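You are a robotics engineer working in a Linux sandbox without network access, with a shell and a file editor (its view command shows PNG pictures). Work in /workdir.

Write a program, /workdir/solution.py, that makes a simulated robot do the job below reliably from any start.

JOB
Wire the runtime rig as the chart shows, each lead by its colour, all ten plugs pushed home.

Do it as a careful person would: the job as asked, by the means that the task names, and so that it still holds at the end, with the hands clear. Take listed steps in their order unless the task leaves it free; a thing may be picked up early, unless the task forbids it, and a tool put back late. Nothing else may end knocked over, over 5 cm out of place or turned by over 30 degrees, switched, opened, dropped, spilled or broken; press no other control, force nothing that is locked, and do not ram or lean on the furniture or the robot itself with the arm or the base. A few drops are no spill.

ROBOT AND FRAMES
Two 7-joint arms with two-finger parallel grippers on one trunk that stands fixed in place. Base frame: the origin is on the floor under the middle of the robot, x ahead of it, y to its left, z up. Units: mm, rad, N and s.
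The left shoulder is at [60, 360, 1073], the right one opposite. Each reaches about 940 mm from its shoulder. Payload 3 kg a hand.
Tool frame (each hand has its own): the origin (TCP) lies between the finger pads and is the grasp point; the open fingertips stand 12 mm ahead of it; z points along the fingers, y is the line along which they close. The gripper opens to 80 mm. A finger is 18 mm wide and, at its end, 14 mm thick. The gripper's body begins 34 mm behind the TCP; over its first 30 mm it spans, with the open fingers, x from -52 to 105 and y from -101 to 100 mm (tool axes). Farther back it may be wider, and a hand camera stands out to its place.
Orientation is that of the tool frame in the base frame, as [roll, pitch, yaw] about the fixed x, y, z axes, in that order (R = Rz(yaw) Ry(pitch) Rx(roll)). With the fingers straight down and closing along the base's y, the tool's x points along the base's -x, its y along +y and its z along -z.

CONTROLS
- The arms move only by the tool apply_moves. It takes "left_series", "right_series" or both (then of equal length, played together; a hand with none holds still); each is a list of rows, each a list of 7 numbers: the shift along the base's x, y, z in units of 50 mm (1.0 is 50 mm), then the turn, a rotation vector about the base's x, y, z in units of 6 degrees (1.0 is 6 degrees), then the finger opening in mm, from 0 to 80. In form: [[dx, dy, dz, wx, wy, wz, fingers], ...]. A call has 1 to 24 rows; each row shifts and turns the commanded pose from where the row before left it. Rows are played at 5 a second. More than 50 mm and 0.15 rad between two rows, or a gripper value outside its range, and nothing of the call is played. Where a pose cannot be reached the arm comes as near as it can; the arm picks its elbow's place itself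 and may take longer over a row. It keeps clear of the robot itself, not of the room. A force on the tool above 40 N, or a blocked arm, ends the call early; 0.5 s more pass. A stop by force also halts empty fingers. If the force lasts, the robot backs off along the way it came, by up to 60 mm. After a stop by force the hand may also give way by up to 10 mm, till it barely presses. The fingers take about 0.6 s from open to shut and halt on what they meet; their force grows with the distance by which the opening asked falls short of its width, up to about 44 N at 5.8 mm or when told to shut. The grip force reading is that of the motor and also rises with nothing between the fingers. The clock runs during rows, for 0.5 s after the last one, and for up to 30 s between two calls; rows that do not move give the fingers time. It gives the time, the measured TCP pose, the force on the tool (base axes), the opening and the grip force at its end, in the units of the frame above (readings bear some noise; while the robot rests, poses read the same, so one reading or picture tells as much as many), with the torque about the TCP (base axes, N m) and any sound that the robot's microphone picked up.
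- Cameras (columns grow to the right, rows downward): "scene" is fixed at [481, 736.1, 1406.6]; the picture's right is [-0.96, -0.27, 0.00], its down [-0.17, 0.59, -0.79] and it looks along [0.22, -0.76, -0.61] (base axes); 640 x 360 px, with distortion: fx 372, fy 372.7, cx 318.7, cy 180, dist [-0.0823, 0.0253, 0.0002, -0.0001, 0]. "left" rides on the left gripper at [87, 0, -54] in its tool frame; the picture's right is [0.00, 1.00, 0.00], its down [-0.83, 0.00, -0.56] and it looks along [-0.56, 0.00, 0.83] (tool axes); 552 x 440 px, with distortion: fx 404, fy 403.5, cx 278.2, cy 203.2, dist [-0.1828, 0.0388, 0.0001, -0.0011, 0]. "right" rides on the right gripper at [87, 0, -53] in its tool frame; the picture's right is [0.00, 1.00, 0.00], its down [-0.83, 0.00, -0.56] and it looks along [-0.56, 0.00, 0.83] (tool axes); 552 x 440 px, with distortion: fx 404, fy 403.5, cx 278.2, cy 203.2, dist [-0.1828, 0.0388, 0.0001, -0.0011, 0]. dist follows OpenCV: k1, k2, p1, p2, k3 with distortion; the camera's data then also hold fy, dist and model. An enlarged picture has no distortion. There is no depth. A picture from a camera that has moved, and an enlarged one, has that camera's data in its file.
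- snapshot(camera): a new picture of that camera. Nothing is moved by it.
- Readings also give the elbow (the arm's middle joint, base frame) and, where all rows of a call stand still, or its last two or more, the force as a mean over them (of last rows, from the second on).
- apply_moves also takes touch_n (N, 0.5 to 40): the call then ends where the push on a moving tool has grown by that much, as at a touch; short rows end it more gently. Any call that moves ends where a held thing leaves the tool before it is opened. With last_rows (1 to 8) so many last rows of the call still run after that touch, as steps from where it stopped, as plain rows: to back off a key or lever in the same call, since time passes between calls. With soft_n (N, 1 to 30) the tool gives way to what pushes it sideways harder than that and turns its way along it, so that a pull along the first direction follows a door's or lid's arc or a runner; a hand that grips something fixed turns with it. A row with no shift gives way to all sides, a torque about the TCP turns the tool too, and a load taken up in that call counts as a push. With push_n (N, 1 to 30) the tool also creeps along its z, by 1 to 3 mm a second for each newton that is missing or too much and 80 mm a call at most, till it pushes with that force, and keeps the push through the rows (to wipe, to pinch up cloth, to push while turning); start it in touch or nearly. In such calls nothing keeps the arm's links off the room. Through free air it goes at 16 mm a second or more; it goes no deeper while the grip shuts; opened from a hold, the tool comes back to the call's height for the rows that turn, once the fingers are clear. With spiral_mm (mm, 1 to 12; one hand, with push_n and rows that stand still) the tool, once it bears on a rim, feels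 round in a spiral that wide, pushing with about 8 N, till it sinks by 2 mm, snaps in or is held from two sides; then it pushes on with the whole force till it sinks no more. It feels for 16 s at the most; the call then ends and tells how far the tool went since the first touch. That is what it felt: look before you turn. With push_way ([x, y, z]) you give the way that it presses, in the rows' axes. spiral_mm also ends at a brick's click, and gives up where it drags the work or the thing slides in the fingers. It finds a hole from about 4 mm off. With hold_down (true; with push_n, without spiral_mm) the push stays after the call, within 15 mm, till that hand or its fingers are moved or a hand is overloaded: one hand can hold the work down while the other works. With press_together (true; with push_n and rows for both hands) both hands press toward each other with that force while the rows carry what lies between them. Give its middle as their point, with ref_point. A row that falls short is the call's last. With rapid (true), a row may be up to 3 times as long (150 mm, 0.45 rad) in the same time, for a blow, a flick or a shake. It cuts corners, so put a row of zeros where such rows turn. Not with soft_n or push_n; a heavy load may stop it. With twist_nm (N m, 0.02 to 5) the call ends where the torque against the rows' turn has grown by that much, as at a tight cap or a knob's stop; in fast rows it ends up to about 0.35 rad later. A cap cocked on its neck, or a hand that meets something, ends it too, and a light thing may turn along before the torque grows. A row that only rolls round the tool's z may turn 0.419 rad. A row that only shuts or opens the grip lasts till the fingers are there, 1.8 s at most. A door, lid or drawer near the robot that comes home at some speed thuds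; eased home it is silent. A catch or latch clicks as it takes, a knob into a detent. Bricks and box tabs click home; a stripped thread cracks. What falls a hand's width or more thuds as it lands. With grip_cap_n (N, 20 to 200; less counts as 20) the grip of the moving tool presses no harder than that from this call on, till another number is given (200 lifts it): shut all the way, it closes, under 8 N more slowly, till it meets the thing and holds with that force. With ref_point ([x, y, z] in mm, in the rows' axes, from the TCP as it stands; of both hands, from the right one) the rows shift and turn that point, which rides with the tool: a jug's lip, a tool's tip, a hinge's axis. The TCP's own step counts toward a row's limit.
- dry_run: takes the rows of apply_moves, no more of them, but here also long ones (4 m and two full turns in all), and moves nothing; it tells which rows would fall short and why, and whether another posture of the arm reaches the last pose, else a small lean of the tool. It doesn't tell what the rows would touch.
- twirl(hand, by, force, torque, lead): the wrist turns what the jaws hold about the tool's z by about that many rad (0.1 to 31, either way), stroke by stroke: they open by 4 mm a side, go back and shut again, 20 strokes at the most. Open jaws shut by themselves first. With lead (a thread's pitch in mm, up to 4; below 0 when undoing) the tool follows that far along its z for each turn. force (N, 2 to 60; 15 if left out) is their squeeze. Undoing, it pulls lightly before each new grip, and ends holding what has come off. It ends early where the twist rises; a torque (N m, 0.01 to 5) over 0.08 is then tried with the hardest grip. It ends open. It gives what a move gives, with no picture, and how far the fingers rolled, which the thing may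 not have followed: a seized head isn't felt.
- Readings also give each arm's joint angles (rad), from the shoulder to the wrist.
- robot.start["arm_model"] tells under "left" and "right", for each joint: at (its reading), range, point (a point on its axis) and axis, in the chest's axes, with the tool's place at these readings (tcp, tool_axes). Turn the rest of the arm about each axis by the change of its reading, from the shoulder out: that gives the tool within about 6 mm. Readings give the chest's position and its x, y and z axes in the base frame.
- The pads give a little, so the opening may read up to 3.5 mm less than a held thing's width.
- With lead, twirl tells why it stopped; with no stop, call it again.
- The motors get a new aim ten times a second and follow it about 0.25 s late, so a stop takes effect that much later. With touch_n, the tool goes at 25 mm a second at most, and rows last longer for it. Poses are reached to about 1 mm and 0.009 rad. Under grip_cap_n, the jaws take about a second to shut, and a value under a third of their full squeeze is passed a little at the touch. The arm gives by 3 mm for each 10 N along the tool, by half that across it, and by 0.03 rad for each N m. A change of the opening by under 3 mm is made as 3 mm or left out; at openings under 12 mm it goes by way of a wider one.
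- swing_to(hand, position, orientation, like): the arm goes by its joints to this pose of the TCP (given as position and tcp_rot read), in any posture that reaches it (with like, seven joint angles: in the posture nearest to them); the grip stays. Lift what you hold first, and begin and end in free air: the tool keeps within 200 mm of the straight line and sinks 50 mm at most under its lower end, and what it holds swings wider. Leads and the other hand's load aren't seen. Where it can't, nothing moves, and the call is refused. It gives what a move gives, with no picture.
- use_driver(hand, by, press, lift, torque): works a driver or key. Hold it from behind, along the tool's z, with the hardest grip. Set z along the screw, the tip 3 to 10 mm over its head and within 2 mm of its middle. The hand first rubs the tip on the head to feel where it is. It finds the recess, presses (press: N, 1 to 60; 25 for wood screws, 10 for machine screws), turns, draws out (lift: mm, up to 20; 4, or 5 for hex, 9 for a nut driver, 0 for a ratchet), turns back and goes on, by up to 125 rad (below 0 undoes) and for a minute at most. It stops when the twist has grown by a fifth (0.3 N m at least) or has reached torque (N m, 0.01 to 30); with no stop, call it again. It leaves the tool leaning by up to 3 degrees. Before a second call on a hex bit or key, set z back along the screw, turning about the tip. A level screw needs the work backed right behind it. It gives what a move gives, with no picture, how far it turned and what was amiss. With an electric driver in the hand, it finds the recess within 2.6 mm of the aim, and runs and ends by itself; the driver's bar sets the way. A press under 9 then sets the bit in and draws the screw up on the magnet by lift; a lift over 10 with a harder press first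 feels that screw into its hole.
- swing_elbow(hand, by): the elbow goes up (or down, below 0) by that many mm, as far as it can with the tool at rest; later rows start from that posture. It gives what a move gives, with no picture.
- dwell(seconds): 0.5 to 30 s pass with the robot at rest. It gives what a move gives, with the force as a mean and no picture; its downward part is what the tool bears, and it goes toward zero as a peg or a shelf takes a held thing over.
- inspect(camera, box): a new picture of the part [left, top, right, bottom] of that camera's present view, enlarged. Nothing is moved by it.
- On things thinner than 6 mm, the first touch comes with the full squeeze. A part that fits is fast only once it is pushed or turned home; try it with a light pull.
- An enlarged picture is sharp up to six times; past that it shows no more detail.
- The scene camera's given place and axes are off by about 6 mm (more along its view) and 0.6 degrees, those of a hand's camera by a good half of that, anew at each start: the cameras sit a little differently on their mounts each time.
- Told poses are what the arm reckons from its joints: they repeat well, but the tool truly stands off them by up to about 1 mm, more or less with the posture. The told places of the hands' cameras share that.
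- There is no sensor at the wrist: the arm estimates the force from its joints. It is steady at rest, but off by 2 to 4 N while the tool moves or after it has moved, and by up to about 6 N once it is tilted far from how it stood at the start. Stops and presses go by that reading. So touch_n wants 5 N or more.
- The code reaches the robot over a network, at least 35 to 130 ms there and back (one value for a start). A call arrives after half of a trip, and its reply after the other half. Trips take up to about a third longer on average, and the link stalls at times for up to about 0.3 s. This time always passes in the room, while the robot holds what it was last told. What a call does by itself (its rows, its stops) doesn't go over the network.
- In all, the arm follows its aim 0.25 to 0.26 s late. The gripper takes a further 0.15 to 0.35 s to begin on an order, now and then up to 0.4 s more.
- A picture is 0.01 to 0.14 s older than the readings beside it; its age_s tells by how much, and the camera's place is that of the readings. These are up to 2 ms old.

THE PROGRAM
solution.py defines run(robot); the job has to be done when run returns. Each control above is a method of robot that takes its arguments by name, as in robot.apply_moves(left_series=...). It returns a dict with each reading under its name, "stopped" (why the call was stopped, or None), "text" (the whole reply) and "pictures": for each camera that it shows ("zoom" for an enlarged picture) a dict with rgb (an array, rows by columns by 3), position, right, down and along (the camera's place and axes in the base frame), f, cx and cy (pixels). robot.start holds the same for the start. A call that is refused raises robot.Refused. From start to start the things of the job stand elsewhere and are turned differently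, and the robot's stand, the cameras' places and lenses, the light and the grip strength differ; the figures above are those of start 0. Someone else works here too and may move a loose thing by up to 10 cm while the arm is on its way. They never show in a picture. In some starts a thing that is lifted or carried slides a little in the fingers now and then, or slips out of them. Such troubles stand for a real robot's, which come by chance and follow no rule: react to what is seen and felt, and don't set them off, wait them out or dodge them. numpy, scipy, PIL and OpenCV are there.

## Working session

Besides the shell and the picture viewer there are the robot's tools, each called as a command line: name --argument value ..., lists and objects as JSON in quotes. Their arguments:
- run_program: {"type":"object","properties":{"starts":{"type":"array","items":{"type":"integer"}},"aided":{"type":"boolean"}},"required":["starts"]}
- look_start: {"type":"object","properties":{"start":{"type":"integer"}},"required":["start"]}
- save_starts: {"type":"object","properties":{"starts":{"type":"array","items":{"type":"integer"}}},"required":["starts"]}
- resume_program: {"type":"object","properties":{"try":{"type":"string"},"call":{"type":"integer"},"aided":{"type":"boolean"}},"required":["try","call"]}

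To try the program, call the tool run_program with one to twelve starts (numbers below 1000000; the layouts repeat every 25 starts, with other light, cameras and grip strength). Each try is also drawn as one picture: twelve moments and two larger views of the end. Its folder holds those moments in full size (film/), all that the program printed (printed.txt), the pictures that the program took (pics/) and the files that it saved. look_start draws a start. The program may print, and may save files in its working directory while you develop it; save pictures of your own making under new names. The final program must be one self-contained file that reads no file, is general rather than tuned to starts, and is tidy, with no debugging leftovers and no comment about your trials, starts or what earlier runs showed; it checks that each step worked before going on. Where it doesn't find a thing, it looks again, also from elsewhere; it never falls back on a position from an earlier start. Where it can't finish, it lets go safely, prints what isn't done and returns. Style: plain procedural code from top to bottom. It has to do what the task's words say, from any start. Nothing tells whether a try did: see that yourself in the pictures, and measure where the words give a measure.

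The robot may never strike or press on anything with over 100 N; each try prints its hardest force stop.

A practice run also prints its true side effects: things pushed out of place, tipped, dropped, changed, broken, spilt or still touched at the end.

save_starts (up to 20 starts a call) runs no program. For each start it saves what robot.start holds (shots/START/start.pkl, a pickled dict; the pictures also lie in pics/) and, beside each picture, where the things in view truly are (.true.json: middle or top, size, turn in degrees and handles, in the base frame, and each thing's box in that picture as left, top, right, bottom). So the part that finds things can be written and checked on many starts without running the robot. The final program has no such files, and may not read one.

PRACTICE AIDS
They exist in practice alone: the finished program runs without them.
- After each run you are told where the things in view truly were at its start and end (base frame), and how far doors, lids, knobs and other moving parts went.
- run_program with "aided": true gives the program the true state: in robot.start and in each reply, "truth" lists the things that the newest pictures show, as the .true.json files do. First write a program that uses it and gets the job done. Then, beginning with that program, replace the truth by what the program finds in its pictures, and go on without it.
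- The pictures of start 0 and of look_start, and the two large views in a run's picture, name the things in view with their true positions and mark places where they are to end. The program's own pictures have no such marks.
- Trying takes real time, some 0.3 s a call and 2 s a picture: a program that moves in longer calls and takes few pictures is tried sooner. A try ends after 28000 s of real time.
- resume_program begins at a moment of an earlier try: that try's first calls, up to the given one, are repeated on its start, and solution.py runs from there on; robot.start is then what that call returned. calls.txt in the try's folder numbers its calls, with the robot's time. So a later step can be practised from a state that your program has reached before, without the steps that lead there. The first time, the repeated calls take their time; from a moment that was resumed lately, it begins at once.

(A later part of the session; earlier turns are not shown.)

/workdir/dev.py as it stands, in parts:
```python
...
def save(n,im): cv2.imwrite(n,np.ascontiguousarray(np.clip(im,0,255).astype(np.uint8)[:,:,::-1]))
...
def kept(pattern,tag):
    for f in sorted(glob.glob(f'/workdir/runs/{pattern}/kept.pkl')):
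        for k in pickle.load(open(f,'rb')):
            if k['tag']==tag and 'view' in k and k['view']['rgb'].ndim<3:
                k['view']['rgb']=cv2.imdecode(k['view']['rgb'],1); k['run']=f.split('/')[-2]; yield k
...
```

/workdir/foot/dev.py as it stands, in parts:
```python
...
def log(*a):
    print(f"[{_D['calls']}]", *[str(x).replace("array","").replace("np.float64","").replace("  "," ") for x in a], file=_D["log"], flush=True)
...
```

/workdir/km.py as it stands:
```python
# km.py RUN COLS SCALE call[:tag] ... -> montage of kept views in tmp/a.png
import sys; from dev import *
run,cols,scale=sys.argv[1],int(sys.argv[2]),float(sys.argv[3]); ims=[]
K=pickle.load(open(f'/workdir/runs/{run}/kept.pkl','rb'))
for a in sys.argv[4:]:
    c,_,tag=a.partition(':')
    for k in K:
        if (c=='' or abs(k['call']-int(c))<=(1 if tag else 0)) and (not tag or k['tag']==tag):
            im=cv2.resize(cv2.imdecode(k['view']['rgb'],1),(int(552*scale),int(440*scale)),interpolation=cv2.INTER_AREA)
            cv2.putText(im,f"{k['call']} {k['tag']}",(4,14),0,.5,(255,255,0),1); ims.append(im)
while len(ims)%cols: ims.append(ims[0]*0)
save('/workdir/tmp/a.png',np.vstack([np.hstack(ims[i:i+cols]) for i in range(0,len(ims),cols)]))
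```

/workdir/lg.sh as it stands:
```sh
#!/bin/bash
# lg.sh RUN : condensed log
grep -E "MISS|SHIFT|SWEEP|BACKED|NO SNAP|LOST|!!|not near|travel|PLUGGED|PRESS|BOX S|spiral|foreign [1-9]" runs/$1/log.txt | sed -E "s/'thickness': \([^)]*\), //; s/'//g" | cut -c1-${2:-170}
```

```bash
cd /workdir; sed -n '/^\[281\]/,/^\[331\]/p' runs/014_start7/log.txt | sed -E "s/'thickness': \([^)]*\), //; s/'//g; s/False//g" | grep -v -E "checkpoint|SHIFT|\] plan" | cut -c1-150; python3 km.py 014_start7 3 0.7 157:lanes 252:seek 281:seek 284:close 293:close 300:swept 310:close 317:swept 324:seek
```

```text
[281] seek yellow 85 [[742.1, 83.3, -62.0, 87.2]] true [[740, 81, 752, -59, -26], [775, -3, 783, -6, -3]]
[284] close [[738.1, 82.4, -48.9, 78.1]] true [[740, 81, 752, -59, -26], [775, -3, 783, -6, -3]]
[284] replan {tilt: 0.77, back: 36.0, skew: 0.7, opening: 43.27, cost: 13.93, hand: left, aim: [700.0, 82.0, 756.0]}
[284] corridor 1
[286] not near [ 1.5 -0.1 22.1] [2.7, 0.1, 12.8] None
[288] MISS
[290] seek yellow 83 [[752.2, 88.1, -55.8, 83.3]] true [[750, 86, 751, -50, -19], [775, -3, 783, -7, -2]]
[293] close [[749.1, 87.1, -46.4, 78.2]] true [[750, 86, 751, -50, -19], [775, -3, 783, -7, -2]]
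[293] replan {tilt: 0.77, back: 26.0, skew: 0.96, opening: 68.13, cost: 16.76, hand: left, aim: [710.0, 81.0, 756.0]}
[295] corridor 80
[295] SWEEP [((1.9956901685357828), -4), ((2.976923298510674), -8), ((3.785546853115835), -12)]
[301] down [-0.6 -0.7 1.2] [0.1, -2.0, 1.8] 
[303] shut 37.8 [1.0, -0.5, 0.8] 0.1
[305] MISS
[307] seek yellow 88 [[746.6, 105.5, -59.5, 80.5]] true [[745, 103, 751, -55, -18], [775, -3, 781, -8, 2]]
[310] close [[743.4, 105.2, -50.9, 80.3]] true [[745, 103, 751, -55, -18], [775, -3, 781, -8, 2]]
[310] replan {tilt: 0.77, back: 36.0, skew: 0.7, opening: 52.27, cost: 11.74, hand: left, aim: [689.0, 96.0, 756.0]}
[312] corridor 116
[312] SWEEP [((4.497358241956771), -12), ((5.464143220410914), -16), ((6.297613799846782), -20)]
[318] down [-1.2 -0.6 2.6] [-1.4, -2.0, 5.7] 
[320] shut 0.0 [1.2, 1.4, 4.9] 2.4
[322] MISS
[324] seek yellow 105 [[755.2, 123.5, -52.0, 72.1]] true [[754, 121, 747, -51, -3], [775, -2, 781, -9, 2]]
[327] close [] true [[754, 121, 747, -51, -3], [775, -2, 781, -9, 2]]
[327] MISS
[332] seek white -99 [[707.2, -65.4, -5.4, 72.3], [700.3, -131.5, -5.6, 72.2]] true [[707, -66, 746, -6, 0], [700, -132, 746, -6, 0]]
[335] close [[697.6, -131.5, -5.6, 74.4]] true [[707, -66, 746, -6, 0], [700, -132, 746, -6, 0]]
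[335] replan {tilt: 0.77, back: 23.0, skew: 0.0, opening: 23.5, cost: 0.03, roll: 0.0, hand: right}
[335] corridor 6
[338] down [ 0.3 -0.6 -0.2] [0.5, -0.3, 0.9] 
[340] shut 9.7 [0.7, -0.2, 0.8] -0.1
[342] foreign 0.0
[346] shoulder [ 23.3 -0.6 -10.3] [23.3 -0.7 -8.2] true [([26. , 0.4, -9.9, 0.2, 0. ])]
[346] socket (logger, CH 2) [ 789.1 -261.  782. ] [ 789.1 -233.2  -0. ] [([ 790., -232.,  0.])] force [0.6, 0.4, 0.7]
[349]   push -1.6 F -0.3 [ 0.3 -2.4 0.5] [-13.6  0.7 -0.9]  
[350]   push 0.1 F -1.1 [ 1.1 -2.  0.3] [-11.9  0.2 -0.5]  
[351]   push 1.6 F 4.4 [-4.4 -3.1 -0.1] [-10.4  0.4 -0.5]  
[352]   push 2.2 F 6.6 [-6.6 -3.4 1. ] [-9.8 0.2 -0.6]  
[353]   push 4.8 F 4.4 [-4.4 -4. -0.7] [-7.2 0.2 -0.5]  
[354]   push 5.8 F 7.0 [-7. -4.1 0.4] [-6.2 0.2 -0.4]  
[355]   push 6.4 F 10.6 [-10.6 -3.4  1.2] [-5.6 0.2 -1. ]  
[356]   push 6.6 F 14.5 [-14.5 -2.  2.4] [-5.4 0.2 -1.4]  
[357]   push 8.0 F 15.2 [-15.2 -4.1  1.3] [-4.  0.2 -1.7]  
[358]   push 8.5 F 22.3 [-22.3 -4.9  1.9] [-3.5 0.3 -1.7]  
[359]   push 9.2 F 26.1 [-26.1 -6.4  2.5] [-2.8 0.5 -1.5]  
[360]   push 10.4 F 27.1 [-27.1 -4.4  2.8] [-1.6 0.2 -1.8]  
[361]   push 13.4 F 24.2 [-24.2 -3.8  3.4] [ 1.4 0.1 -1.7]  
[362]   push 15.0 F 25.3 [-25.3 -4.9  4.6] [ 3.  0.1 -1.8]  
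[363]   push 16.2 F 26.0 [-26.  -5.  4.3] [ 4.2 -0. -2. ]  
[364]   push 18.2 F 27.5 [-27.5 -4.  4.1] [ 6.2 -0. -2.3]  
[365]   push 21.9 F 22.2 [-22.2 -3.8  1.8] [ 9.9 -0. -2. ] True 
[367] PLUGGED white (logger, CH 2) 576.4
[369] seek white -65 [[708.6, -78.0, 56.2, 66.2]] true [[709, -77, 746, 57, 0], [778, -260, 781, 0, 2]]
[372] close [[708.4, -80.3, 56.4, 80.9]] true [[709, -77, 746, 57, 0], [778, -260, 781, 0, 2]]
[372] replan {tilt: 0.77, back: 23.0, skew: -0.17, opening: 26.84, cost: 1.42, roll: 0.0, hand: right}
[372] corridor 2
[375] down [ 0. -0.4 -0.1] [1.5, -0.3, 2.1] 
[377] shut 10.0 [1.4, -0.3, 2.1] 0.0
[379] foreign 0.0
[383] shoulder [ 22.4 -1. -10.4] [22.4 -1. -9.6] true [([ 24.7, -0.4, -10.6, -0.6,  0. ])]
[383] socket (sphere, TEMP) [ 775.9 -112.6 782. ] [782. -59.  -6.5] [([782.4, -59.6, -6. ])] force [-0.7, -0.5, 0.6]
[386]   push -2.0 F 0.0 [0.1 1. 0.8] [-13.9  1.2  0.3]  
[387]   push 0.2 F 1.4 [-1.4 0.5 -0.4] [-11.7  1.  0.3]  
[388]   push 1.6 F 2.8 [-3. -1.2 1.5] [-10.3  1.  -0.1]  
[389]   push 2.5 F 5.1 [-5.2 -0.8 1.2] [-9.4 1.1 -0.1]  
[390]   push 4.3 F 5.0 [-5.1 -0.4 1.6] [-7.7 0.6 0.1]  
[391]   push 6.0 F 5.8 [-6.1 -1.9 0.9] [-5.9 0.6 0.2]  
[392]   push 6.6 F 9.1 [-9.3 -1.5 1.9] [-5.4 0.4 0.1]  
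[393]   push 7.5 F 12.7 [-12.9 -0.8  2.4] [-4.4 0.6 0.2]  
[394]   push 8.3 F 17.6 [-18.  -2.5  3.2] [-3.6 0.5 -0. ]  
[395]   push 11.7 F 12.7 [-13.  -1.6  3.1] [-0.3 -0. -0.3] True 
[397] PLUGGED white (sphere, TEMP) 613.5
[401] seek green -210 [[624.5, -240.6, 22.1, 91.1], [600.2, -180.3, 21.9, 82.8]] true [[602, -179, 746, 22, 0], [626, -239, 746, 22, 0]]
[404] close [[599.8, -180.5, 21.7, 92.0]] true [[602, -179, 746, 22, 0], [626, -239, 746, 22, 0]]
[404] replan {tilt: 0.66, back: 23.0, skew: 0.0, opening: 23.5, cost: 0.86, roll: 0.0, hand: right}
[404] corridor 0
[407] down [0.3 0.4 0.3] [0.6, -0.8, 0.8] 
[409] shut 9.7 [-1.0, -0.7, 0.8] 0.0
[411] foreign 0.0
[415] shoulder [ 23.3  0. -10.5] [ 23.3  0. -10.5] true [([ 24.9,  0.2, -10.7,  0.3,  0. ])]
[415] socket (sphere, LUX) [781.9 -58.6 782. ] [781.9 -58.6 -6.5] [([782.4, -59.6, -6. ])] force [0.7, 0.7, 0.7]
[418]   push -1.4 F -2.3 [ 2.2 -1.1 -1.8] [-13.3  1.8  0.2]  
[419]   push 0.4 F -0.4 [ 0.4 0.1 -2.6] [-11.5  1.6  0.1]  
[420]   push 2.1 F 1.2 [-1.3 -0.5 -1.5] [-9.8 1.  0.1]  
[421]   push 3.2 F 3.5 [-3.7 -1.4 -0.5] [-8.8 0.8 -0. ]  
[422]   push 4.9 F 4.6 [-4.8 -1.4 -1.1] [-7.  1. -0.1]  
[423]   push 6.2 F 6.7 [-7. -2.3 -0.6] [-5.7 1.1 -0. ]  
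[424]   push 7.3 F 9.0 [-9.4 -2.9 -0.6] [-4.6 1.  0.1]  
[425]   push 7.9 F 13.0 [-13.4 -2.8  0.6] [-4.  1.1 -0.1]  
[426]   push 8.6 F 14.5 [-15.  -3.9  0.5] [-3.3 1.3 -0. ]  
[427]   push 8.9 F 18.6 [-19.2 -4.5  0.1] [-2.9 1.4 0.1]  
[428]   push 9.5 F 22.0 [-22.7 -4.8  2.1] [-2.4 1.2 -0.3]  
[429]   push 10.9 F 25.3 [-26.  -4.6  1.8] [-1.  1. -0.2]  
[430]   push 15.8 F 15.6 [-15.8 -0.7 -0.5] [ 3.8 -0.4 -0. ] True 
[432] PLUGGED green (sphere, LUX) 658.2
[434] seek green -241 [[641.1, -232.7, -75.5, 85.2]] true [[770, -57, 782, -7, 1], [642, -234, 746, -75, 0]]
[437] close [[641.3, -231.0, -75.6, 87.6]] true [[770, -57, 782, -7, 1], [642, -234, 746, -75, 0]]
[437] replan {tilt: 0.77, back: 26.0, skew: 0.0, opening: 17.5, cost: 5.62, roll: 0.0, hand: right}
[437] corridor 84
[437] SWEEP [((8.742548007496277), -28), ((8.89512374742485), -12), ((10.1190077140315), -16)]
[443] down [-0.1 0.4 0.8] [0.3, -0.8, -1.6] 
[445] shut 10.0 [0.4, -0.6, -1.7] 0.4
[447] foreign 0.0
[451] shoulder [ 27.5 -0.6 -10.8] [27.4 -0.7 -9.2] true [([ 30.1,  0.7, -10.9,  0.7,  3. ])]
[451] socket (logger, CH 1) [ 790.1 -204.9 782. ] [ 790.2 -232.9  0.2] [([ 791., -232.,  0.])] force [1.2, 0.9, 3.0]
[454]   push -1.8 F -0.2 [0.2 0.3 0. ] [-13.8  0.1  0.1]  
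[455]   push -0.7 F 1.5 [-1.5 -0.3 -1.3] [-12.7 -0.1 -0.4]  
[456]   push 1.1 F 3.3 [-3.3 0.3 -1.9] [-10.9  0.1 -0.8]  
[457]   push 2.2 F 6.6 [-6.6 -1.1 0.9] [-9.8 -0. -0.7]  
[458]   push 2.9 F 7.6 [-7.6 -0.8 1.1] [-9.1 0.1 -0.7]  
[459]   push 5.9 F 7.9 [-7.9 -1.3 -0.1] [-6.1 -0.1 -0.5]  
[460]   push 7.0 F 10.3 [-10.3 -2.1 -1.2] [-5.  0.4 -0.9]  
[461]   push 7.2 F 13.1 [-13.1 -1.9 -1.6] [-4.8 0.3 -0.7]  
[462]   push 7.5 F 17.8 [-17.8 -1.3  0.1] [-4.5 0.5 -1. ]  
[463]   push 8.0 F 21.9 [-21.9 -2.2  0.1] [-4.  0.7 -0.9]  
[464]   push 8.5 F 24.8 [-24.8 -1.4  0.8] [-3.5 0.9 -0.9]  
[465]   push 13.4 F 18.1 [-18.1 -0.3  2.9] [ 1.4 0.7 -0.5] True 
[467] PLUGGED green (logger, CH 1) 700.8
[469] seated (logger, CH 2) 0.93 -1.2
[469] seated (logger, CH 1) 0.78 -1.1
[471] seated (sphere, LED) 0.76 -0.2
[471] seated (sphere, TEMP) 0.93 -0.9
[471] seated (sphere, LUX) 0.85 -0.4
[474] seated (driver, IN +) 0.84 0.9
[474] seated (driver, IN -) 0.84 1.2
[476] seated (supply, OUT +) 0.9 2.7
[476] seated (supply, OUT -) 0.95 1.5
[480] seek yellow 124 [[754.9, 123.1, -51.8, 64.5]] true [[754, 121, 747, -51, -3], [775, -2, 781, -9, 2]]
[483] close [] true [[754, 121, 747, -51, -3], [775, -2, 781, -9, 2]]
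[483] MISS
[485] seek yellow 123 [[750.8, 129.2, -51.4, 57.7]] true [[754, 121, 747, -51, -3], [775, -2, 781, -9, 2]]
[487] seek yellow 213 [] true [[754, 121, 747, -51, -3], [775, -2, 781, -9, 2]]
[489] seek yellow 33 [[755.1, 124.2, -51.7, 64.6]] true [[754, 121, 747, -51, -3], [775, -2, 781, -9, 2]]
[492] close [] true [[754, 121, 747, -51, -3], [775, -2, 781, -9, 2]]
[492] MISS
[494] seek yellow 124 [[755.4, 122.7, -51.9, 51.2]] true [[754, 121, 747, -51, -3], [775, -2, 781, -9, 2]]
[496] seek yellow 214 [] true [[754, 121, 747, -51, -3], [775, -2, 781, -9, 2]]
[498] seek yellow 34 [[754.8, 123.8, -51.7, 58.9]] true [[754, 121, 747, -51, -3], [775, -2, 781, -9, 2]]
[500] seek yellow 124 [] true [[754, 121, 747, -51, -3], [775, -2, 781, -9, 2]]
[502] seek yellow 124 [] true [[754, 121, 747, -51, -3], [775, -2, 781, -9, 2]]
[505] close [] true [[754, 121, 747, -51, -3], [775, -2, 781, -9, 2]]
[505] MISS
[507] seek yellow 124 [[755.6, 124.2, -51.6, 44.4]] true [[754, 121, 747, -51, -3], [775, -2, 781, -9, 2]]
[509] seek yellow 214 [] true [[754, 121, 747, -51, -3], [775, -2, 781, -9, 2]]
[511] seek yellow 34 [[754.7, 125.9, -51.5, 54.4], [749.0, 133.4, -50.2, 61.9]] true [[754, 121, 747, -51, -3], [775, -2, 781, -9, 2]]
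[513] seek yellow 124 [] true [[754, 121, 747, -51, -3], [775, -2, 781, -9, 2]]
[515] seek yellow 124 [[754.5, 122.5, -51.3, 41.9]] true [[754, 121, 747, -51, -3], [775, -2, 781, -9, 2]]
[518] close [] true [[754, 121, 747, -51, -3], [775, -2, 781, -9, 2]]
[518] replan None
[518] MISS
[520] seek yellow 133 [[755.0, 123.1, -51.7, 43.8]] true [[754, 121, 747, -51, -3], [775, -2, 781, -9, 2]]
[522] seek yellow 223 [] true [[754, 121, 747, -51, -3], [775, -2, 781, -9, 2]]
[524] seek yellow 43 [[754.3, 124.5, -52.0, 55.4]] true [[754, 121, 747, -51, -3], [775, -2, 781, -9, 2]]
[526] seek yellow 133 [] true [[754, 121, 747, -51, -3], [775, -2, 781, -9, 2]]
[528] seek yellow 133 [[754.6, 122.5, -51.0, 39.5]] true [[754, 121, 747, -51, -3], [775, -2, 781, -9, 2]]
[531] close [] true [[754, 121, 747, -51, -3], [775, -2, 781, -9, 2]]
[531] MISS
[533] seek yellow 124 [[755.4, 123.5, -51.9, 38.4]] true [[754, 121, 747, -51, -3], [775, -2, 781, -9, 2]]
[535] seek yellow 214 [] true [[754, 121, 747, -51, -3], [775, -2, 781, -9, 2]]
[537] seek yellow 34 [[754.2, 125.0, -51.9, 48.3]] true [[754, 121, 747, -51, -3], [775, -2, 781, -9, 2]]
[539] seek yellow 124 [] true [[754, 121, 747, -51, -3], [775, -2, 781, -9, 2]]
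[541] seek yellow 124 [[754.7, 123.2, -51.2, 38.0]] true [[754, 121, 747, -51, -3], [775, -2, 781, -9, 2]]
[544] close [] true [[754, 121, 747, -51, -3], [775, -2, 781, -9, 2]]
[544] MISS
[547] seated (logger, CH 2) 0.92 -1.5
[547] seated (logger, CH 1) 0.77 -1.0
[549] seated (sphere, LED) 0.76 -0.6
[549] seated (sphere, TEMP) 0.94 -1.3
[549] seated (sphere, LUX) 0.84 -0.9
[552] seated (driver, IN +) 0.84 4.0
[552] seated (driver, IN -) 0.85 2.7
[552] PRESS AGAIN (driver, IN +) 3.99114990234375
[557]   push 10.2 F 4.9 [-4.6 2.  0.7] [-4. -0.6 0.2]  
[558]   push 10.3 F 11.0 [-10.5  3.4  1.5] [-3.9 -0.6 0.3]  
[559]   push 10.6 F 16.9 [-16.3  4.8  2. ] [-3.6 -0.7 0.3]  
[560]   push 10.7 F 21.8 [-20.9  6.5  2.5] [-3.5 -0.7 0.3]  
[561]   push 11.5 F 26.2 [-25.2  7.4  3. ] [-2.8 -1.3 -0.1]  
[562]   push 13.3 F 26.9 [-25.9  7.7  3.3] [-1. -1.7 -0.4]  
[563]   push 15.0 F 27.2 [-26.2  7.5  2.2] [ 0.7 -1.9 -0.6]  
[564]   push 16.6 F 28.2 [-27.2  7.8  2.4] [ 2.3 -2.1 -0.6]  
[565]   push 19.0 F 28.5 [-27.4  8.  1.8] [ 4.6 -2.6 -0.5]  
[566] !! STOP apply_moves stopped in row 1 (left hand): the force on the tool passed its limit at 58 N (the readings are from after the stop); the
[566]   push 19.1 F 5.8 [-5.  4.2 1.9] [ 4.7 -2.8 -0. ]  True
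[570] seated (supply, OUT +) 0.9 3.1
[570] seated (supply, OUT -) 0.95 2.0
[570] PRESS AGAIN (supply, OUT +) 3.115489959716797
[575]   push 11.0 F 5.0 [-5.  1.3 0.2] [-3. -0.8 0.1]  
[576]   push 12.3 F 7.8 [-7.8 2.  1. ] [-1.7 -0.8 0.2]  
[577]   push 12.4 F 14.5 [-14.5  2.5  1.8] [-1.6 -0.9 0.2]  
[578]   push 12.5 F 17.6 [-17.6  3.6  2.4] [-1.5 -1.2 0.3]  
[579]   push 12.5 F 22.4 [-22.4  3.6  2.8] [-1.5 -1.2 0.3]  
[580]   push 13.8 F 25.9 [-25.9  4.  2.7] [-0.2 -1.1 0.1]  
[581]   push 15.8 F 26.2 [-26.2  4.2  2. ] [ 1.8 -1.1 0. ]  
[582]   push 17.8 F 25.9 [-25.9  3.5  2.1] [ 3.8 -1.1 -0.1]  
[583]   push 19.1 F 27.3 [-27.3  4.  3.2] [ 5.1 -1.2 -0.3]  
[584]   push 20.9 F 27.2 [-27.2  3.5  2.3] [ 6.9 -1.2 -0.9]  
[585] !! STOP apply_moves stopped in row 1 (left hand): the force on the tool passed its limit at 40 N (the readings are from after the stop); the
[585]   push 23.2 F -0.1 [0.1 1.3 1.6] [ 9.2 -1.4 -0.8]  True
[591] seek yellow 125 [[754.7, 123.8, -51.7, 30.5]] true [[754, 121, 747, -51, -3], [775, -2, 781, -9, 2]]
[593] seek yellow 215 [] true [[754, 121, 747, -51, -3], [775, -2, 781, -9, 2]]
[595] seek yellow 35 [[754.5, 124.5, -51.5, 43.7]] true [[754, 121, 747, -51, -3], [775, -2, 781, -9, 2]]
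[597] seek yellow 125 [] true [[754, 121, 747, -51, -3], [775, -2, 781, -9, 2]]
[599] seek yellow 125 [[754.5, 123.6, -51.2, 31.9]] true [[754, 121, 747, -51, -3], [775, -2, 781, -9, 2]]
[602] close [] true [[754, 121, 747, -51, -3], [775, -2, 781, -9, 2]]
[602] MISS
[604] seek yellow 125 [[754.9, 122.6, -51.6, 24.1]] true [[754, 121, 747, -51, -3], [775, -2, 781, -9, 2]]
[606] seek yellow 215 [] true [[754, 121, 747, -51, -3], [775, -2, 781, -9, 2]]
[608] seek yellow 35 [[754.8, 123.9, -51.6, 36.5]] true [[754, 121, 747, -51, -3], [775, -2, 781, -9, 2]]
[610] seek yellow 125 [] true [[754, 121, 747, -51, -3], [775, -2, 781, -9, 2]]
[612] seek yellow 125 [[754.4, 122.9, -51.3, 23.0]] true [[754, 121, 747, -51, -3], [775, -2, 781, -9, 2]]
[615] close [] true [[754, 121, 747, -51, -3], [775, -2, 781, -9, 2]]
[615] MISS
[617] seek yellow 124 [[754.7, 123.1, -51.7, 20.3]] true [[754, 121, 747, -51, -3], [775, -2, 781, -9, 2]]
[619] seek yellow 214 [] true [[754, 121, 747, -51, -3], [775, -2, 781, -9, 2]]
[621] seek yellow 34 [[754.6, 124.4, -51.5, 30.8]] true [[754, 121, 747, -51, -3], [775, -2, 781, -9, 2]]
[623] seek yellow 124 [] true [[754, 121, 747, -51, -3], [775, -2, 781, -9, 2]]
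[625] seek yellow 124 [[754.5, 122.8, -51.2, 19.7]] true [[754, 121, 747, -51, -3], [775, -2, 781, -9, 2]]
[628] close [] true [[754, 121, 747, -51, -3], [775, -2, 781, -9, 2]]
[628] MISS
[630] seek yellow 124 [[754.9, 123.4, -51.7, 13.4]] true [[754, 121, 747, -51, -3], [775, -2, 781, -9, 2]]
[632] seek yellow 214 [] true [[754, 121, 747, -51, -3], [775, -2, 781, -9, 2]]
[634] seek yellow 34 [[754.2, 125.3, -51.4, 23.1]] true [[754, 121, 747, -51, -3], [775, -2, 781, -9, 2]]
[636] seek yellow 124 [] true [[754, 121, 747, -51, -3], [775, -2, 781, -9, 2]]
[638] seek yellow 124 [[754.6, 122.5, -51.3, 13.5]] true [[754, 121, 747, -51, -3], [775, -2, 781, -9, 2]]
[641] close [] true [[754, 121, 747, -51, -3], [775, -2, 781, -9, 2]]
[641] MISS
[643] seek yellow 125 [[754.8, 123.2, -51.7, 7.6]] true [[754, 121, 747, -51, -3], [775, -2, 781, -9, 2]]
[645] seek yellow 215 [] true [[754, 121, 747, -51, -3], [775, -2, 781, -9, 2]]
[647] seek yellow 35 [[754.4, 124.8, -51.7, 18.4]] true [[754, 121, 747, -51, -3], [775, -2, 781, -9, 2]]
[649] seek yellow 125 [] true [[754, 121, 747, -51, -3], [775, -2, 781, -9, 2]]
[651] seek yellow 125 [[754.2, 123.0, -51.2, 5.6]] true [[754, 121, 747, -51, -3], [775, -2, 781, -9, 2]]
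[654] close [] true [[754, 121, 747, -51, -3], [775, -2, 781, -9, 2]]
[654] MISS
[656] seek yellow 125 [[755.1, 122.9, -51.6, 2.1]] true [[754, 121, 747, -51, -3], [775, -2, 781, -9, 2]]
[658] seek yellow 215 [] true [[754, 121, 747, -51, -3], [775, -2, 781, -9, 2]]
[660] seek yellow 35 [[754.4, 124.5, -51.7, 11.5]] true [[754, 121, 747, -51, -3], [775, -2, 781, -9, 2]]
[662] seek yellow 125 [] true [[754, 121, 747, -51, -3], [775, -2, 781, -9, 2]]
[664] seek yellow 125 [[754.8, 123.0, -51.2, -0.3]] true [[754, 121, 747, -51, -3], [775, -2, 781, -9, 2]]
[667] close [] true [[754, 121, 747, -51, -3], [775, -2, 781, -9, 2]]
[667] MISS
[670] seated (logger, CH 2) 0.93 -1.2
[670] seated (logger, CH 1) 0.79 -0.7
[672] seated (sphere, LED) 0.76 -0.6
[672] seated (sphere, TEMP) 0.93 -1.2
[672] seated (sphere, LUX) 0.85 -0.7
[675] seated (driver, IN -) 0.84 2.8
[675] seated (driver, IN +) 0.85 3.9
[675] PRESS AGAIN (driver, IN +) 3.873842239379883
[680]   push 9.6 F 8.0 [-7.6 2.8 0.6] [-4.5 0.  0.2]  
[681]   push 9.6 F 13.2 [-12.5  4.6  1.8] [-4.5 -0.1 0.3]  
[682]   push 9.7 F 19.7 [-18.8  6.3  2.5] [-4.4 -0.1 0.2]  
[683]   push 9.9 F 25.2 [-24.2  7.5  3.2] [-4.2 -0.3 -0.1]  
[684]   push 11.4 F 26.4 [-25.2  8.6  4. ] [-2.8 -0.8 -0.3]  
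[685]   push 13.2 F 27.5 [-26.4  8.1  4.3] [-1.1 -1.2 -0.7]  
[686]   push 14.8 F 28.5 [-27.2  9.3  2.5] [ 0.5 -1.5 -0.6]  
[687]   push 16.5 F 30.3 [-29.  9.3  3. ] [ 2.2 -1.7 -0.6]  
[688]   push 18.2 F 30.5 [-29.1  9.9  3.7] [ 3.9 -2.1 -0.8]  
[689] !! STOP apply_moves stopped in row 1 (left hand): the force on the tool passed its limit at 57 N (the readings are from after the stop); the
[689]   push 18.5 F 2.3 [-2.5 -0.5 -0.9] [ 4.3 -1.4 0.1]  True
[693] seated (supply, OUT -) 0.94 0.2
[693] seated (supply, OUT +) 0.88 0.8
```

View /workdir/tmp/a.png

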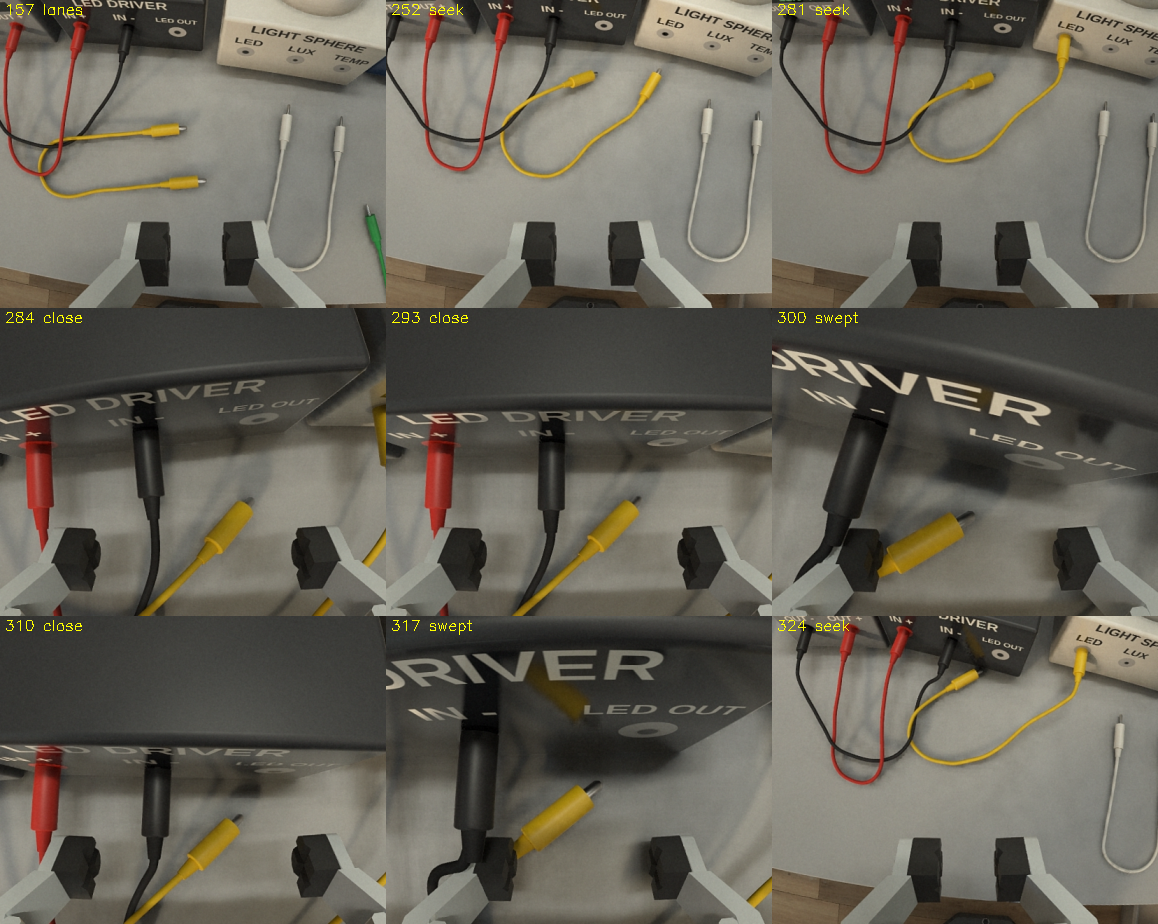

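```bash
cd /workdir; cat > rg.sh <<'EOF'
#!/bin/bash
# rg.sh RUN FROM TO [width]: log lines of these calls
awk -v a=$2 -v b=$3 '{n=substr($1,2)+0} n>=a && n<=b' runs/$1/log.txt | grep -v checkpoint | sed -E "s/'thickness': \([^)]*\), //; s/'//g; s/False//g" | cut -c1-${4:-150}
EOF
chmod +x rg.sh; cat > ps.py <<'EOF'
import re,glob,sys
for f in sorted(glob.glob(f'/workdir/runs/{sys.argv[1]}/log.txt')):
    out=[]; cur=None
    for l in open(f):
        m=re.search(r"\] socket \('\w+', '([^']+)'\)",l)
        if m: cur=dict(s=m[1].replace(' ',''),first=None,F=0,sp='',d=0); out.append(cur)
        if 'PRESS' in l: cur=None
        m=re.search(r'push (\S+) F (\S+)',l)
        if m and cur:
            d,F=float(m[1]),float(m[2]); cur['F']=max(cur['F'],F); cur['d']=d
            if F>7 and cur['first'] is None: cur['first']=d
        if 'spiral' in l and cur: cur['sp']+='S'
        if 'NO SNAP' in l and cur: cur['sp']+='X'
    print(f.split('/')[-2][:3]+f.split('/')[-2][9:],' '.join(f"{c['s']}:{c['first']}/{c['F']:.0f}N/{c['d']:.0f}{c['sp']}" for c in out))
EOF
python3 ps.py '014*'; for r in 5 100 103; do echo == $r; grep -E "back -?[0-9]" runs/014_start$r/log.txt | awk '{printf "%s/%s ",$3,$5}'; echo; ./lg.sh 014_start$r 130 | grep -v PLUGGED; done
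```

```text
014100 IN+:4.0/22N/15 OUT+:9.0/14N/13 IN-:9.4/13N/14 OUT-:8.9/10N/14 LEDOUT:2.3/16N/7 LED:2.5/14N/8 CH2:3.1/29N/28 TEMP:7.3/13N/12 LUX:7.3/26N/14 CH1:6.2/18N/12
014103 IN+:10.0/9N/13 OUT+:4.0/23N/14 IN-:8.6/19N/15 OUT-:9.5/8N/14 LED:2.4/15N/8 LEDOUT:0.3/36N/16SX LEDOUT:7.8/34N/10X LEDOUT:8.3/35N/11X LEDOUT:1.5/38N/17SX LEDOUT:1.4/25N/11S CH2:6.8/11N/10 TEMP:3.0/24N/13 LUX:6.5/24N/13 CH1:6.0/15N/14
0145 IN+:8.0/12N/13 OUT+:7.7/20N/16 IN-:4.0/20N/13 OUT-:8.7/10N/14 LED:3.1/9N/7 LEDOUT:2.4/11N/7 CH2:7.2/11N/11 TEMP:7.7/11N/13 LUX:7.2/13N/12 CH1:8.0/15N/14
0147 IN+:6.9/18N/13 OUT+:8.9/9N/12 IN-:8.2/13N/13 OUT-:6.9/20N/14 LED:1.5/35N/29SX LED:-1.5/27N/10SX LED:20.8/38N/21X LED:-2.5/22N/9S CH2:6.4/28N/22 TEMP:6.6/18N/12 LUX:7.3/25N/16 CH1:2.9/25N/13
== 5
-0.4/5.2 -0.3/12.3 1.6/11.0 5.0/11.6 8.4/10.2 11.1/11.3 13.4/14.6 13.4/16.3 13.4/30.1 -4.6/2.5 -4.2/9.6 -3.9/15.5 -1.3/20.5 0.0/18.4 2.2/-1.0 
[29] BACKED driver [741.5 115.7  0.1] [([741., 115.,  0.])]
[38] !! STOP apply_moves stopped in row 1 (left hand): the force on the tool passed its limit at 40 N (the readings are from after
[41] BACKED supply [735.4 287.  4.6] [([734.3, 285.6,  5. ])]
[43] SHIFT black [[647.5, 164.0, -11.8, 78.6]] {tilt: 0.77, back: 15.0, skew: 0.0, opening: 24.5, cost: 0.93, hand: left, aim: [63
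[161] SWEEP [((3.6103029547427066), 12), ((4.800026772572494), 16), ((6.000012355790264), 20)]
[252] SHIFT green [[677.8, -239.9, -29.1, 87.6]] {tilt: 0.77, back: 15.0, skew: 0.0, opening: 23.5, cost: 0.67, hand: right, aim: 
== 100
-7.0/2.6 -6.7/7.7 -4.7/12.9 -1.5/11.7 2.2/11.4 4.6/13.7 7.7/12.2 10.0/13.9 12.9/14.5 14.2/0.8 -8.2/4.0 -7.7/12.5 -7.2/20.6 -5.3/0.2 -0.6/2.8 -0.5/8.9 3.1/8.9 5.3/9.1 8.1/11.2 12.0/7.3 14.1/8.7 15.4/18.6 15.8/18.6 15.8/26.9 15.8/32.2 -0.5/2.2 0.0/8.6 -0.2/14.8 3.4/15.4 3.9/24.6 4.5/23.9 4.9/28.1 
[28] !! STOP apply_moves stopped in row 1 (right hand): the force on the tool passed its limit at 40 N (the readings are from afte
[31] BACKED logger [ 781.2 -236.9  -1.8] [([ 781. , -237.9,  -2. ])]
[39] !! STOP apply_moves stopped in row 1 (left hand): the force on the tool passed its limit at 40 N (the readings are from after
[42] BACKED supply [768.4 288.3 11.1] [([767.6, 287.8, 11. ])]
[59] BACKED driver [791.8 121.9 -0.1] [([791., 122.,  0.])]
[73] BACKED sphere [791.3 -62.2 -0.1] [([791., -63.,  0.])]
== 103
1.1/-0.3 1.3/5.8 2.8/9.3 5.5/7.7 9.0/7.9 11.3/8.4 15.2/8.9 18.0/8.7 21.3/7.7 23.9/8.0 27.0/9.3 30.1/7.4 32.1/12.3 33.7/16.4 36.0/17.5 37.1/20.2 37.1/26.8 37.1/33.1 -0.6/0.1 1.0/2.9 1.4/9.0 1.9/14.7 6.6/13.8 8.8/14.1 11.1/13.8 13.6/14.6 17.3/12.9 20.0/14.8 23.1/14.9 25.8/14.9 28.8/13.7 32.2/14.5 34.9/14.1 38.4/14.2 38.7/19.2 38.5/25.0 38.6/30.2 
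[45] BACKED logger [ 688.1 -335.   1.3] [([ 690. , -336.1,  2. ])]
[70] BACKED sphere [ 689.5 -165.5  -0.2] [([ 691., -166.,  0.])]
[255]   spiral [-2.6 1.5 3.4] 
[267] !! STOP apply_moves stopped in row 1 (right hand): the force on the tool passed its limit at 40 N (the readings are from aft
[267] NO SNAP
[288] !! STOP apply_moves stopped in row 1 (right hand): the force on the tool passed its limit at 41 N (the readings are from aft
[288] NO SNAP
[310] !! STOP apply_moves stopped in row 1 (right hand): the force on the tool passed its limit at 40 N (the readings are from aft
[310] NO SNAP
[315] MISS
[338]   spiral [-2. -4.4 -2.4] 
[350] NO SNAP
[352] LOST 11.4 None
[356] MISS
[379]   spiral [-1.6 -5.6 4.3] 
[422] SWEEP [((140.6255381697129), 44), ((163.74498972480026), 8), ((163.8617799967568), 0)]
[459] SWEEP [((67.69302725005336), -44), ((84.44319745587904), -40), ((95.51113912109845), 44)]
[528] PRESS AGAIN (driver, IN +) 3.9168701171875
[548] !! STOP apply_moves stopped in row 1 (left hand): the force on the tool passed its limit at 40 N (the readings are from afte
```

```bash
cd /workdir; ./rg.sh 014_start103 236 386 135 | awk '/push/{printf "%s/%s(%s,%s) ",$3,$5,$(NF-1),$NF; next}{print}' | grep -v -E "corridor|foreign|down|plan yel" | cut -c1-420; python3 km.py 014_start103 4 0.5 248:hand 271:hand 292:hand 332:hand 247:socket 270:socket 291:socket 373:hand
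```

```text
[238] close [[546.1, -3.4, 53.9, 92.8]] true [[548, -2, 746, 54, 0], [678, -112, 783, 0, -2]]
[238] replan {tilt: 0.77, back: 23.0, skew: 0.0, opening: 24.5, cost: 0.2, roll: 0.0, hand: right}
[243] shut 10.9 [2.4, 0.3, 1.8] 0.2
[249] shoulder [ 22.4  0.1 -10.1] [22.5 0.1 -7.2] true [([ 24.9,  0.4, -10. , -0.2,  0. ])]
[249] socket (driver, LED OUT) [690.3 -36.2 782. ] [690.2 17.8  0.1] [([691., 18.,  0.])] force [2.4, -0.5, 2.1]
-1.9/0.9(0.1,0.1]) -0.7/3.3(-0.1,0.2]) 0.3/7.2(-0.1,0.1]) [255]   spiral [-2.6 1.5 3.4] 
5.5/10.5(1.5,3.5]) 5.5/13.9(1.5,3.6]) 5.5/20.0(1.6,3.7]) 5.6/25.4(1.6,3.8]) 6.8/27.2(1.5,3.7]) 8.1/27.0(4.,]) 9.9/27.7(1.6,3.9]) 13.1/26.9(4.,]) 15.4/27.2(1.1,3.9]) 16.2/30.1(1.2,3.8]) 16.2/35.5(1.2,3.8]) [267] !! STOP apply_moves stopped in row 1 (right hand): the force on the tool passed its limit at 40 N (the readings are from after th
16.2/5.4(3.8],True) [267] NO SNAP
[271] shoulder [ 16.8  0.4 -10.1] [ 16.7  0.4 -11.5] true [([ 12.1,  0.4, -12. ,  0.9, -3. ])]
[271] socket (driver, LED OUT) [689.9 -35.5 782. ] [690.1 18.5 -0.2] [([691., 18.,  0.])] force [3.4, -1.1, 1.8]
-2.3/0.1(0.1,-0.9]) 0.2/1.3(0.6,0.6]) 1.5/1.3(0.4,0.4]) 3.4/0.9(0.7,0.1]) 5.7/1.8(0.3,0.1]) 6.4/4.7(0.,]) 7.8/8.0(0.2,0.3]) 8.0/10.7(0.2,0.3]) 9.7/12.2(0.5,0.2]) 10.2/16.1(0.5,0.2]) 10.5/20.3(0.5,0.3]) 10.6/26.2(0.5,0.3]) 10.6/30.5(0.5,0.3]) 10.6/33.6(0.5,0.3]) [288] !! STOP apply_moves stopped in row 1 (right hand): the force on the tool passed its limit at 41 N (the readings are from after th
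10.5/5.2(0.3],True) [288] NO SNAP
[292] shoulder [ 17.3 -0.5 -10.1] [ 16.8 -0.7 -16.8] true [([ 13.3, -0.2, -12.5, -3.1,  3. ])]
[292] socket (driver, LED OUT) [690.2 -35.5 782. ] [690.2 18.5  0.1] [([691., 18.,  0.])] force [2.2, -1.4, 0.5]
-1.6/1.6(0.2,0.4]) -0.0/0.7(0.1,0.4]) 2.2/1.0(0.3,0.2]) 3.5/-0.3(0.,]) 5.7/0.6(0.,]) 7.0/3.9(0.,0.3]) 7.9/7.0(-0.3,0.2]) 8.3/9.8(-0.2,0.1]) 8.5/15.7(-0.1,0.1]) 8.7/18.5(0.,]) 9.5/21.7(-0.1,0.1]) 9.6/25.0(0.,]) 10.9/27.8(-0.1,-0.3]) 10.9/31.8(-0.1,-0.2]) 10.9/34.9(-0.1,-0.2]) [310] !! STOP apply_moves stopped in row 1 (right hand): the force on the tool passed its limit at 40 N (the readings are from after th
10.9/3.8(-0.2],True) [310] NO SNAP
[315] MISS
[317] seek yellow -4 [[651.9, -34.4, 4.9, 84.2]] true [[653, -35, 746, 5, 0], [678, -112, 782, 0, 1]]
[320] close [[650.8, -34.7, 5.1, 92.9]] true [[653, -35, 746, 5, 0], [678, -112, 782, 0, 1]]
[320] replan {tilt: 0.77, back: 23.0, skew: 0.0, opening: 24.5, cost: 0.07, roll: 0.0, hand: right}
[325] shut 11.2 [1.5, -1.2, 1.0] 0.5
[331] shoulder [ 23.7 -0.2 -10.4] [23.8 -0.2 -7.9] true [([ 25.6,  0.2, -10.2, -0.3,  0. ])]
[331] socket (driver, LED OUT) [690.3 -35.6 782. ] [690.2 18.4  0.1] [([691., 18.,  0.])] force [3.7, -1.1, 1.8]
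-0.9/2.1(-0.4,0.3]) 0.3/2.9(0.,]) 0.7/6.7(0.,]) 1.5/8.9(-0.1,0.4]) [338]   spiral [-2. -4.4 -2.4] 
6.1/11.1(-4.1,-2.8]) 6.1/14.8(-4.1,-2.8]) 6.2/20.1(-3.9,-2.9]) 6.7/25.1(-4.,-3.2]) 7.4/27.4(-3.8,-3.2]) 9.5/28.0(-3.,]) 10.7/27.9(-4.,-3.1]) 12.9/28.0(-4.,-3.2]) 15.2/28.6(-3.9,-3.1]) 16.9/29.1(-3.4,-2.9]) 16.9/33.9(-3.4,-2.8]) 17.0/38.1(-3.4,-2.8]) [350] NO SNAP
[352] LOST 11.4 None
[356] MISS
[358] seek yellow -34 [[623.0, -34.8, 9.7, 87.8]] true [[625, -35, 746, 10, 0], [678, -112, 782, 0, 1]]
[361] close [[621.9, -34.9, 10.0, 93.4]] true [[625, -35, 746, 10, 0], [678, -112, 782, 0, 1]]
[361] replan {tilt: 0.77, back: 23.0, skew: 0.0, opening: 24.5, cost: 0.09, roll: 0.0, hand: right}
[366] shut 11.2 [2.3, -1.1, 2.0] 0.2
[372] shoulder [ 23.6 -0.2 -10.1] [23.6 -0.2 -7.6] true [([ 26.1, -0.5, -10.4, -0.2,  0. ])]
[372] socket (driver, LED OUT) [688.6 -39.4 782. ] [687.4 14.6  1.3] [([688., 15.,  1.])] force [3.9, -1.1, -0.1]
-2.3/-0.3(0.4,-0.5]) -0.7/2.4(0.,]) 0.2/5.2(0.,]) 1.4/8.2(0.,]) [379]   spiral [-1.6 -5.6 4.3] 
6.2/14.0(-5.7,4.3]) 6.3/19.4(-5.6,4.2]) 6.7/22.1(-5.,3.1]) 8.1/24.7(-4.7,2.1]) 11.2/20.7(1.5],True) [386] PLUGGED yellow (driver, LED OUT) 562.1
```

```bash
cd /workdir; python3 - <<'EOF'
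from dev import *
ims=[]
for run,c in (('014_start5',161),('014_start103',422),('014_start103',459),('014_start7',437)):
    row=[]
    for tag in ('close','swept','lifted'):
        k=[k for k in kept(run,tag) if c-4<=k['call']<=c+14][0]
        im=cv2.resize(k['view']['rgb'],(331,264),interpolation=cv2.INTER_AREA); cv2.putText(im,f"{run[9:]} {k['call']} {tag}",(4,14),0,.5,(255,255,0),1); row.append(im)
    ims.append(np.vstack(row))
save('tmp/a.png',np.hstack(ims))
EOF
```

```text
(no output)
```

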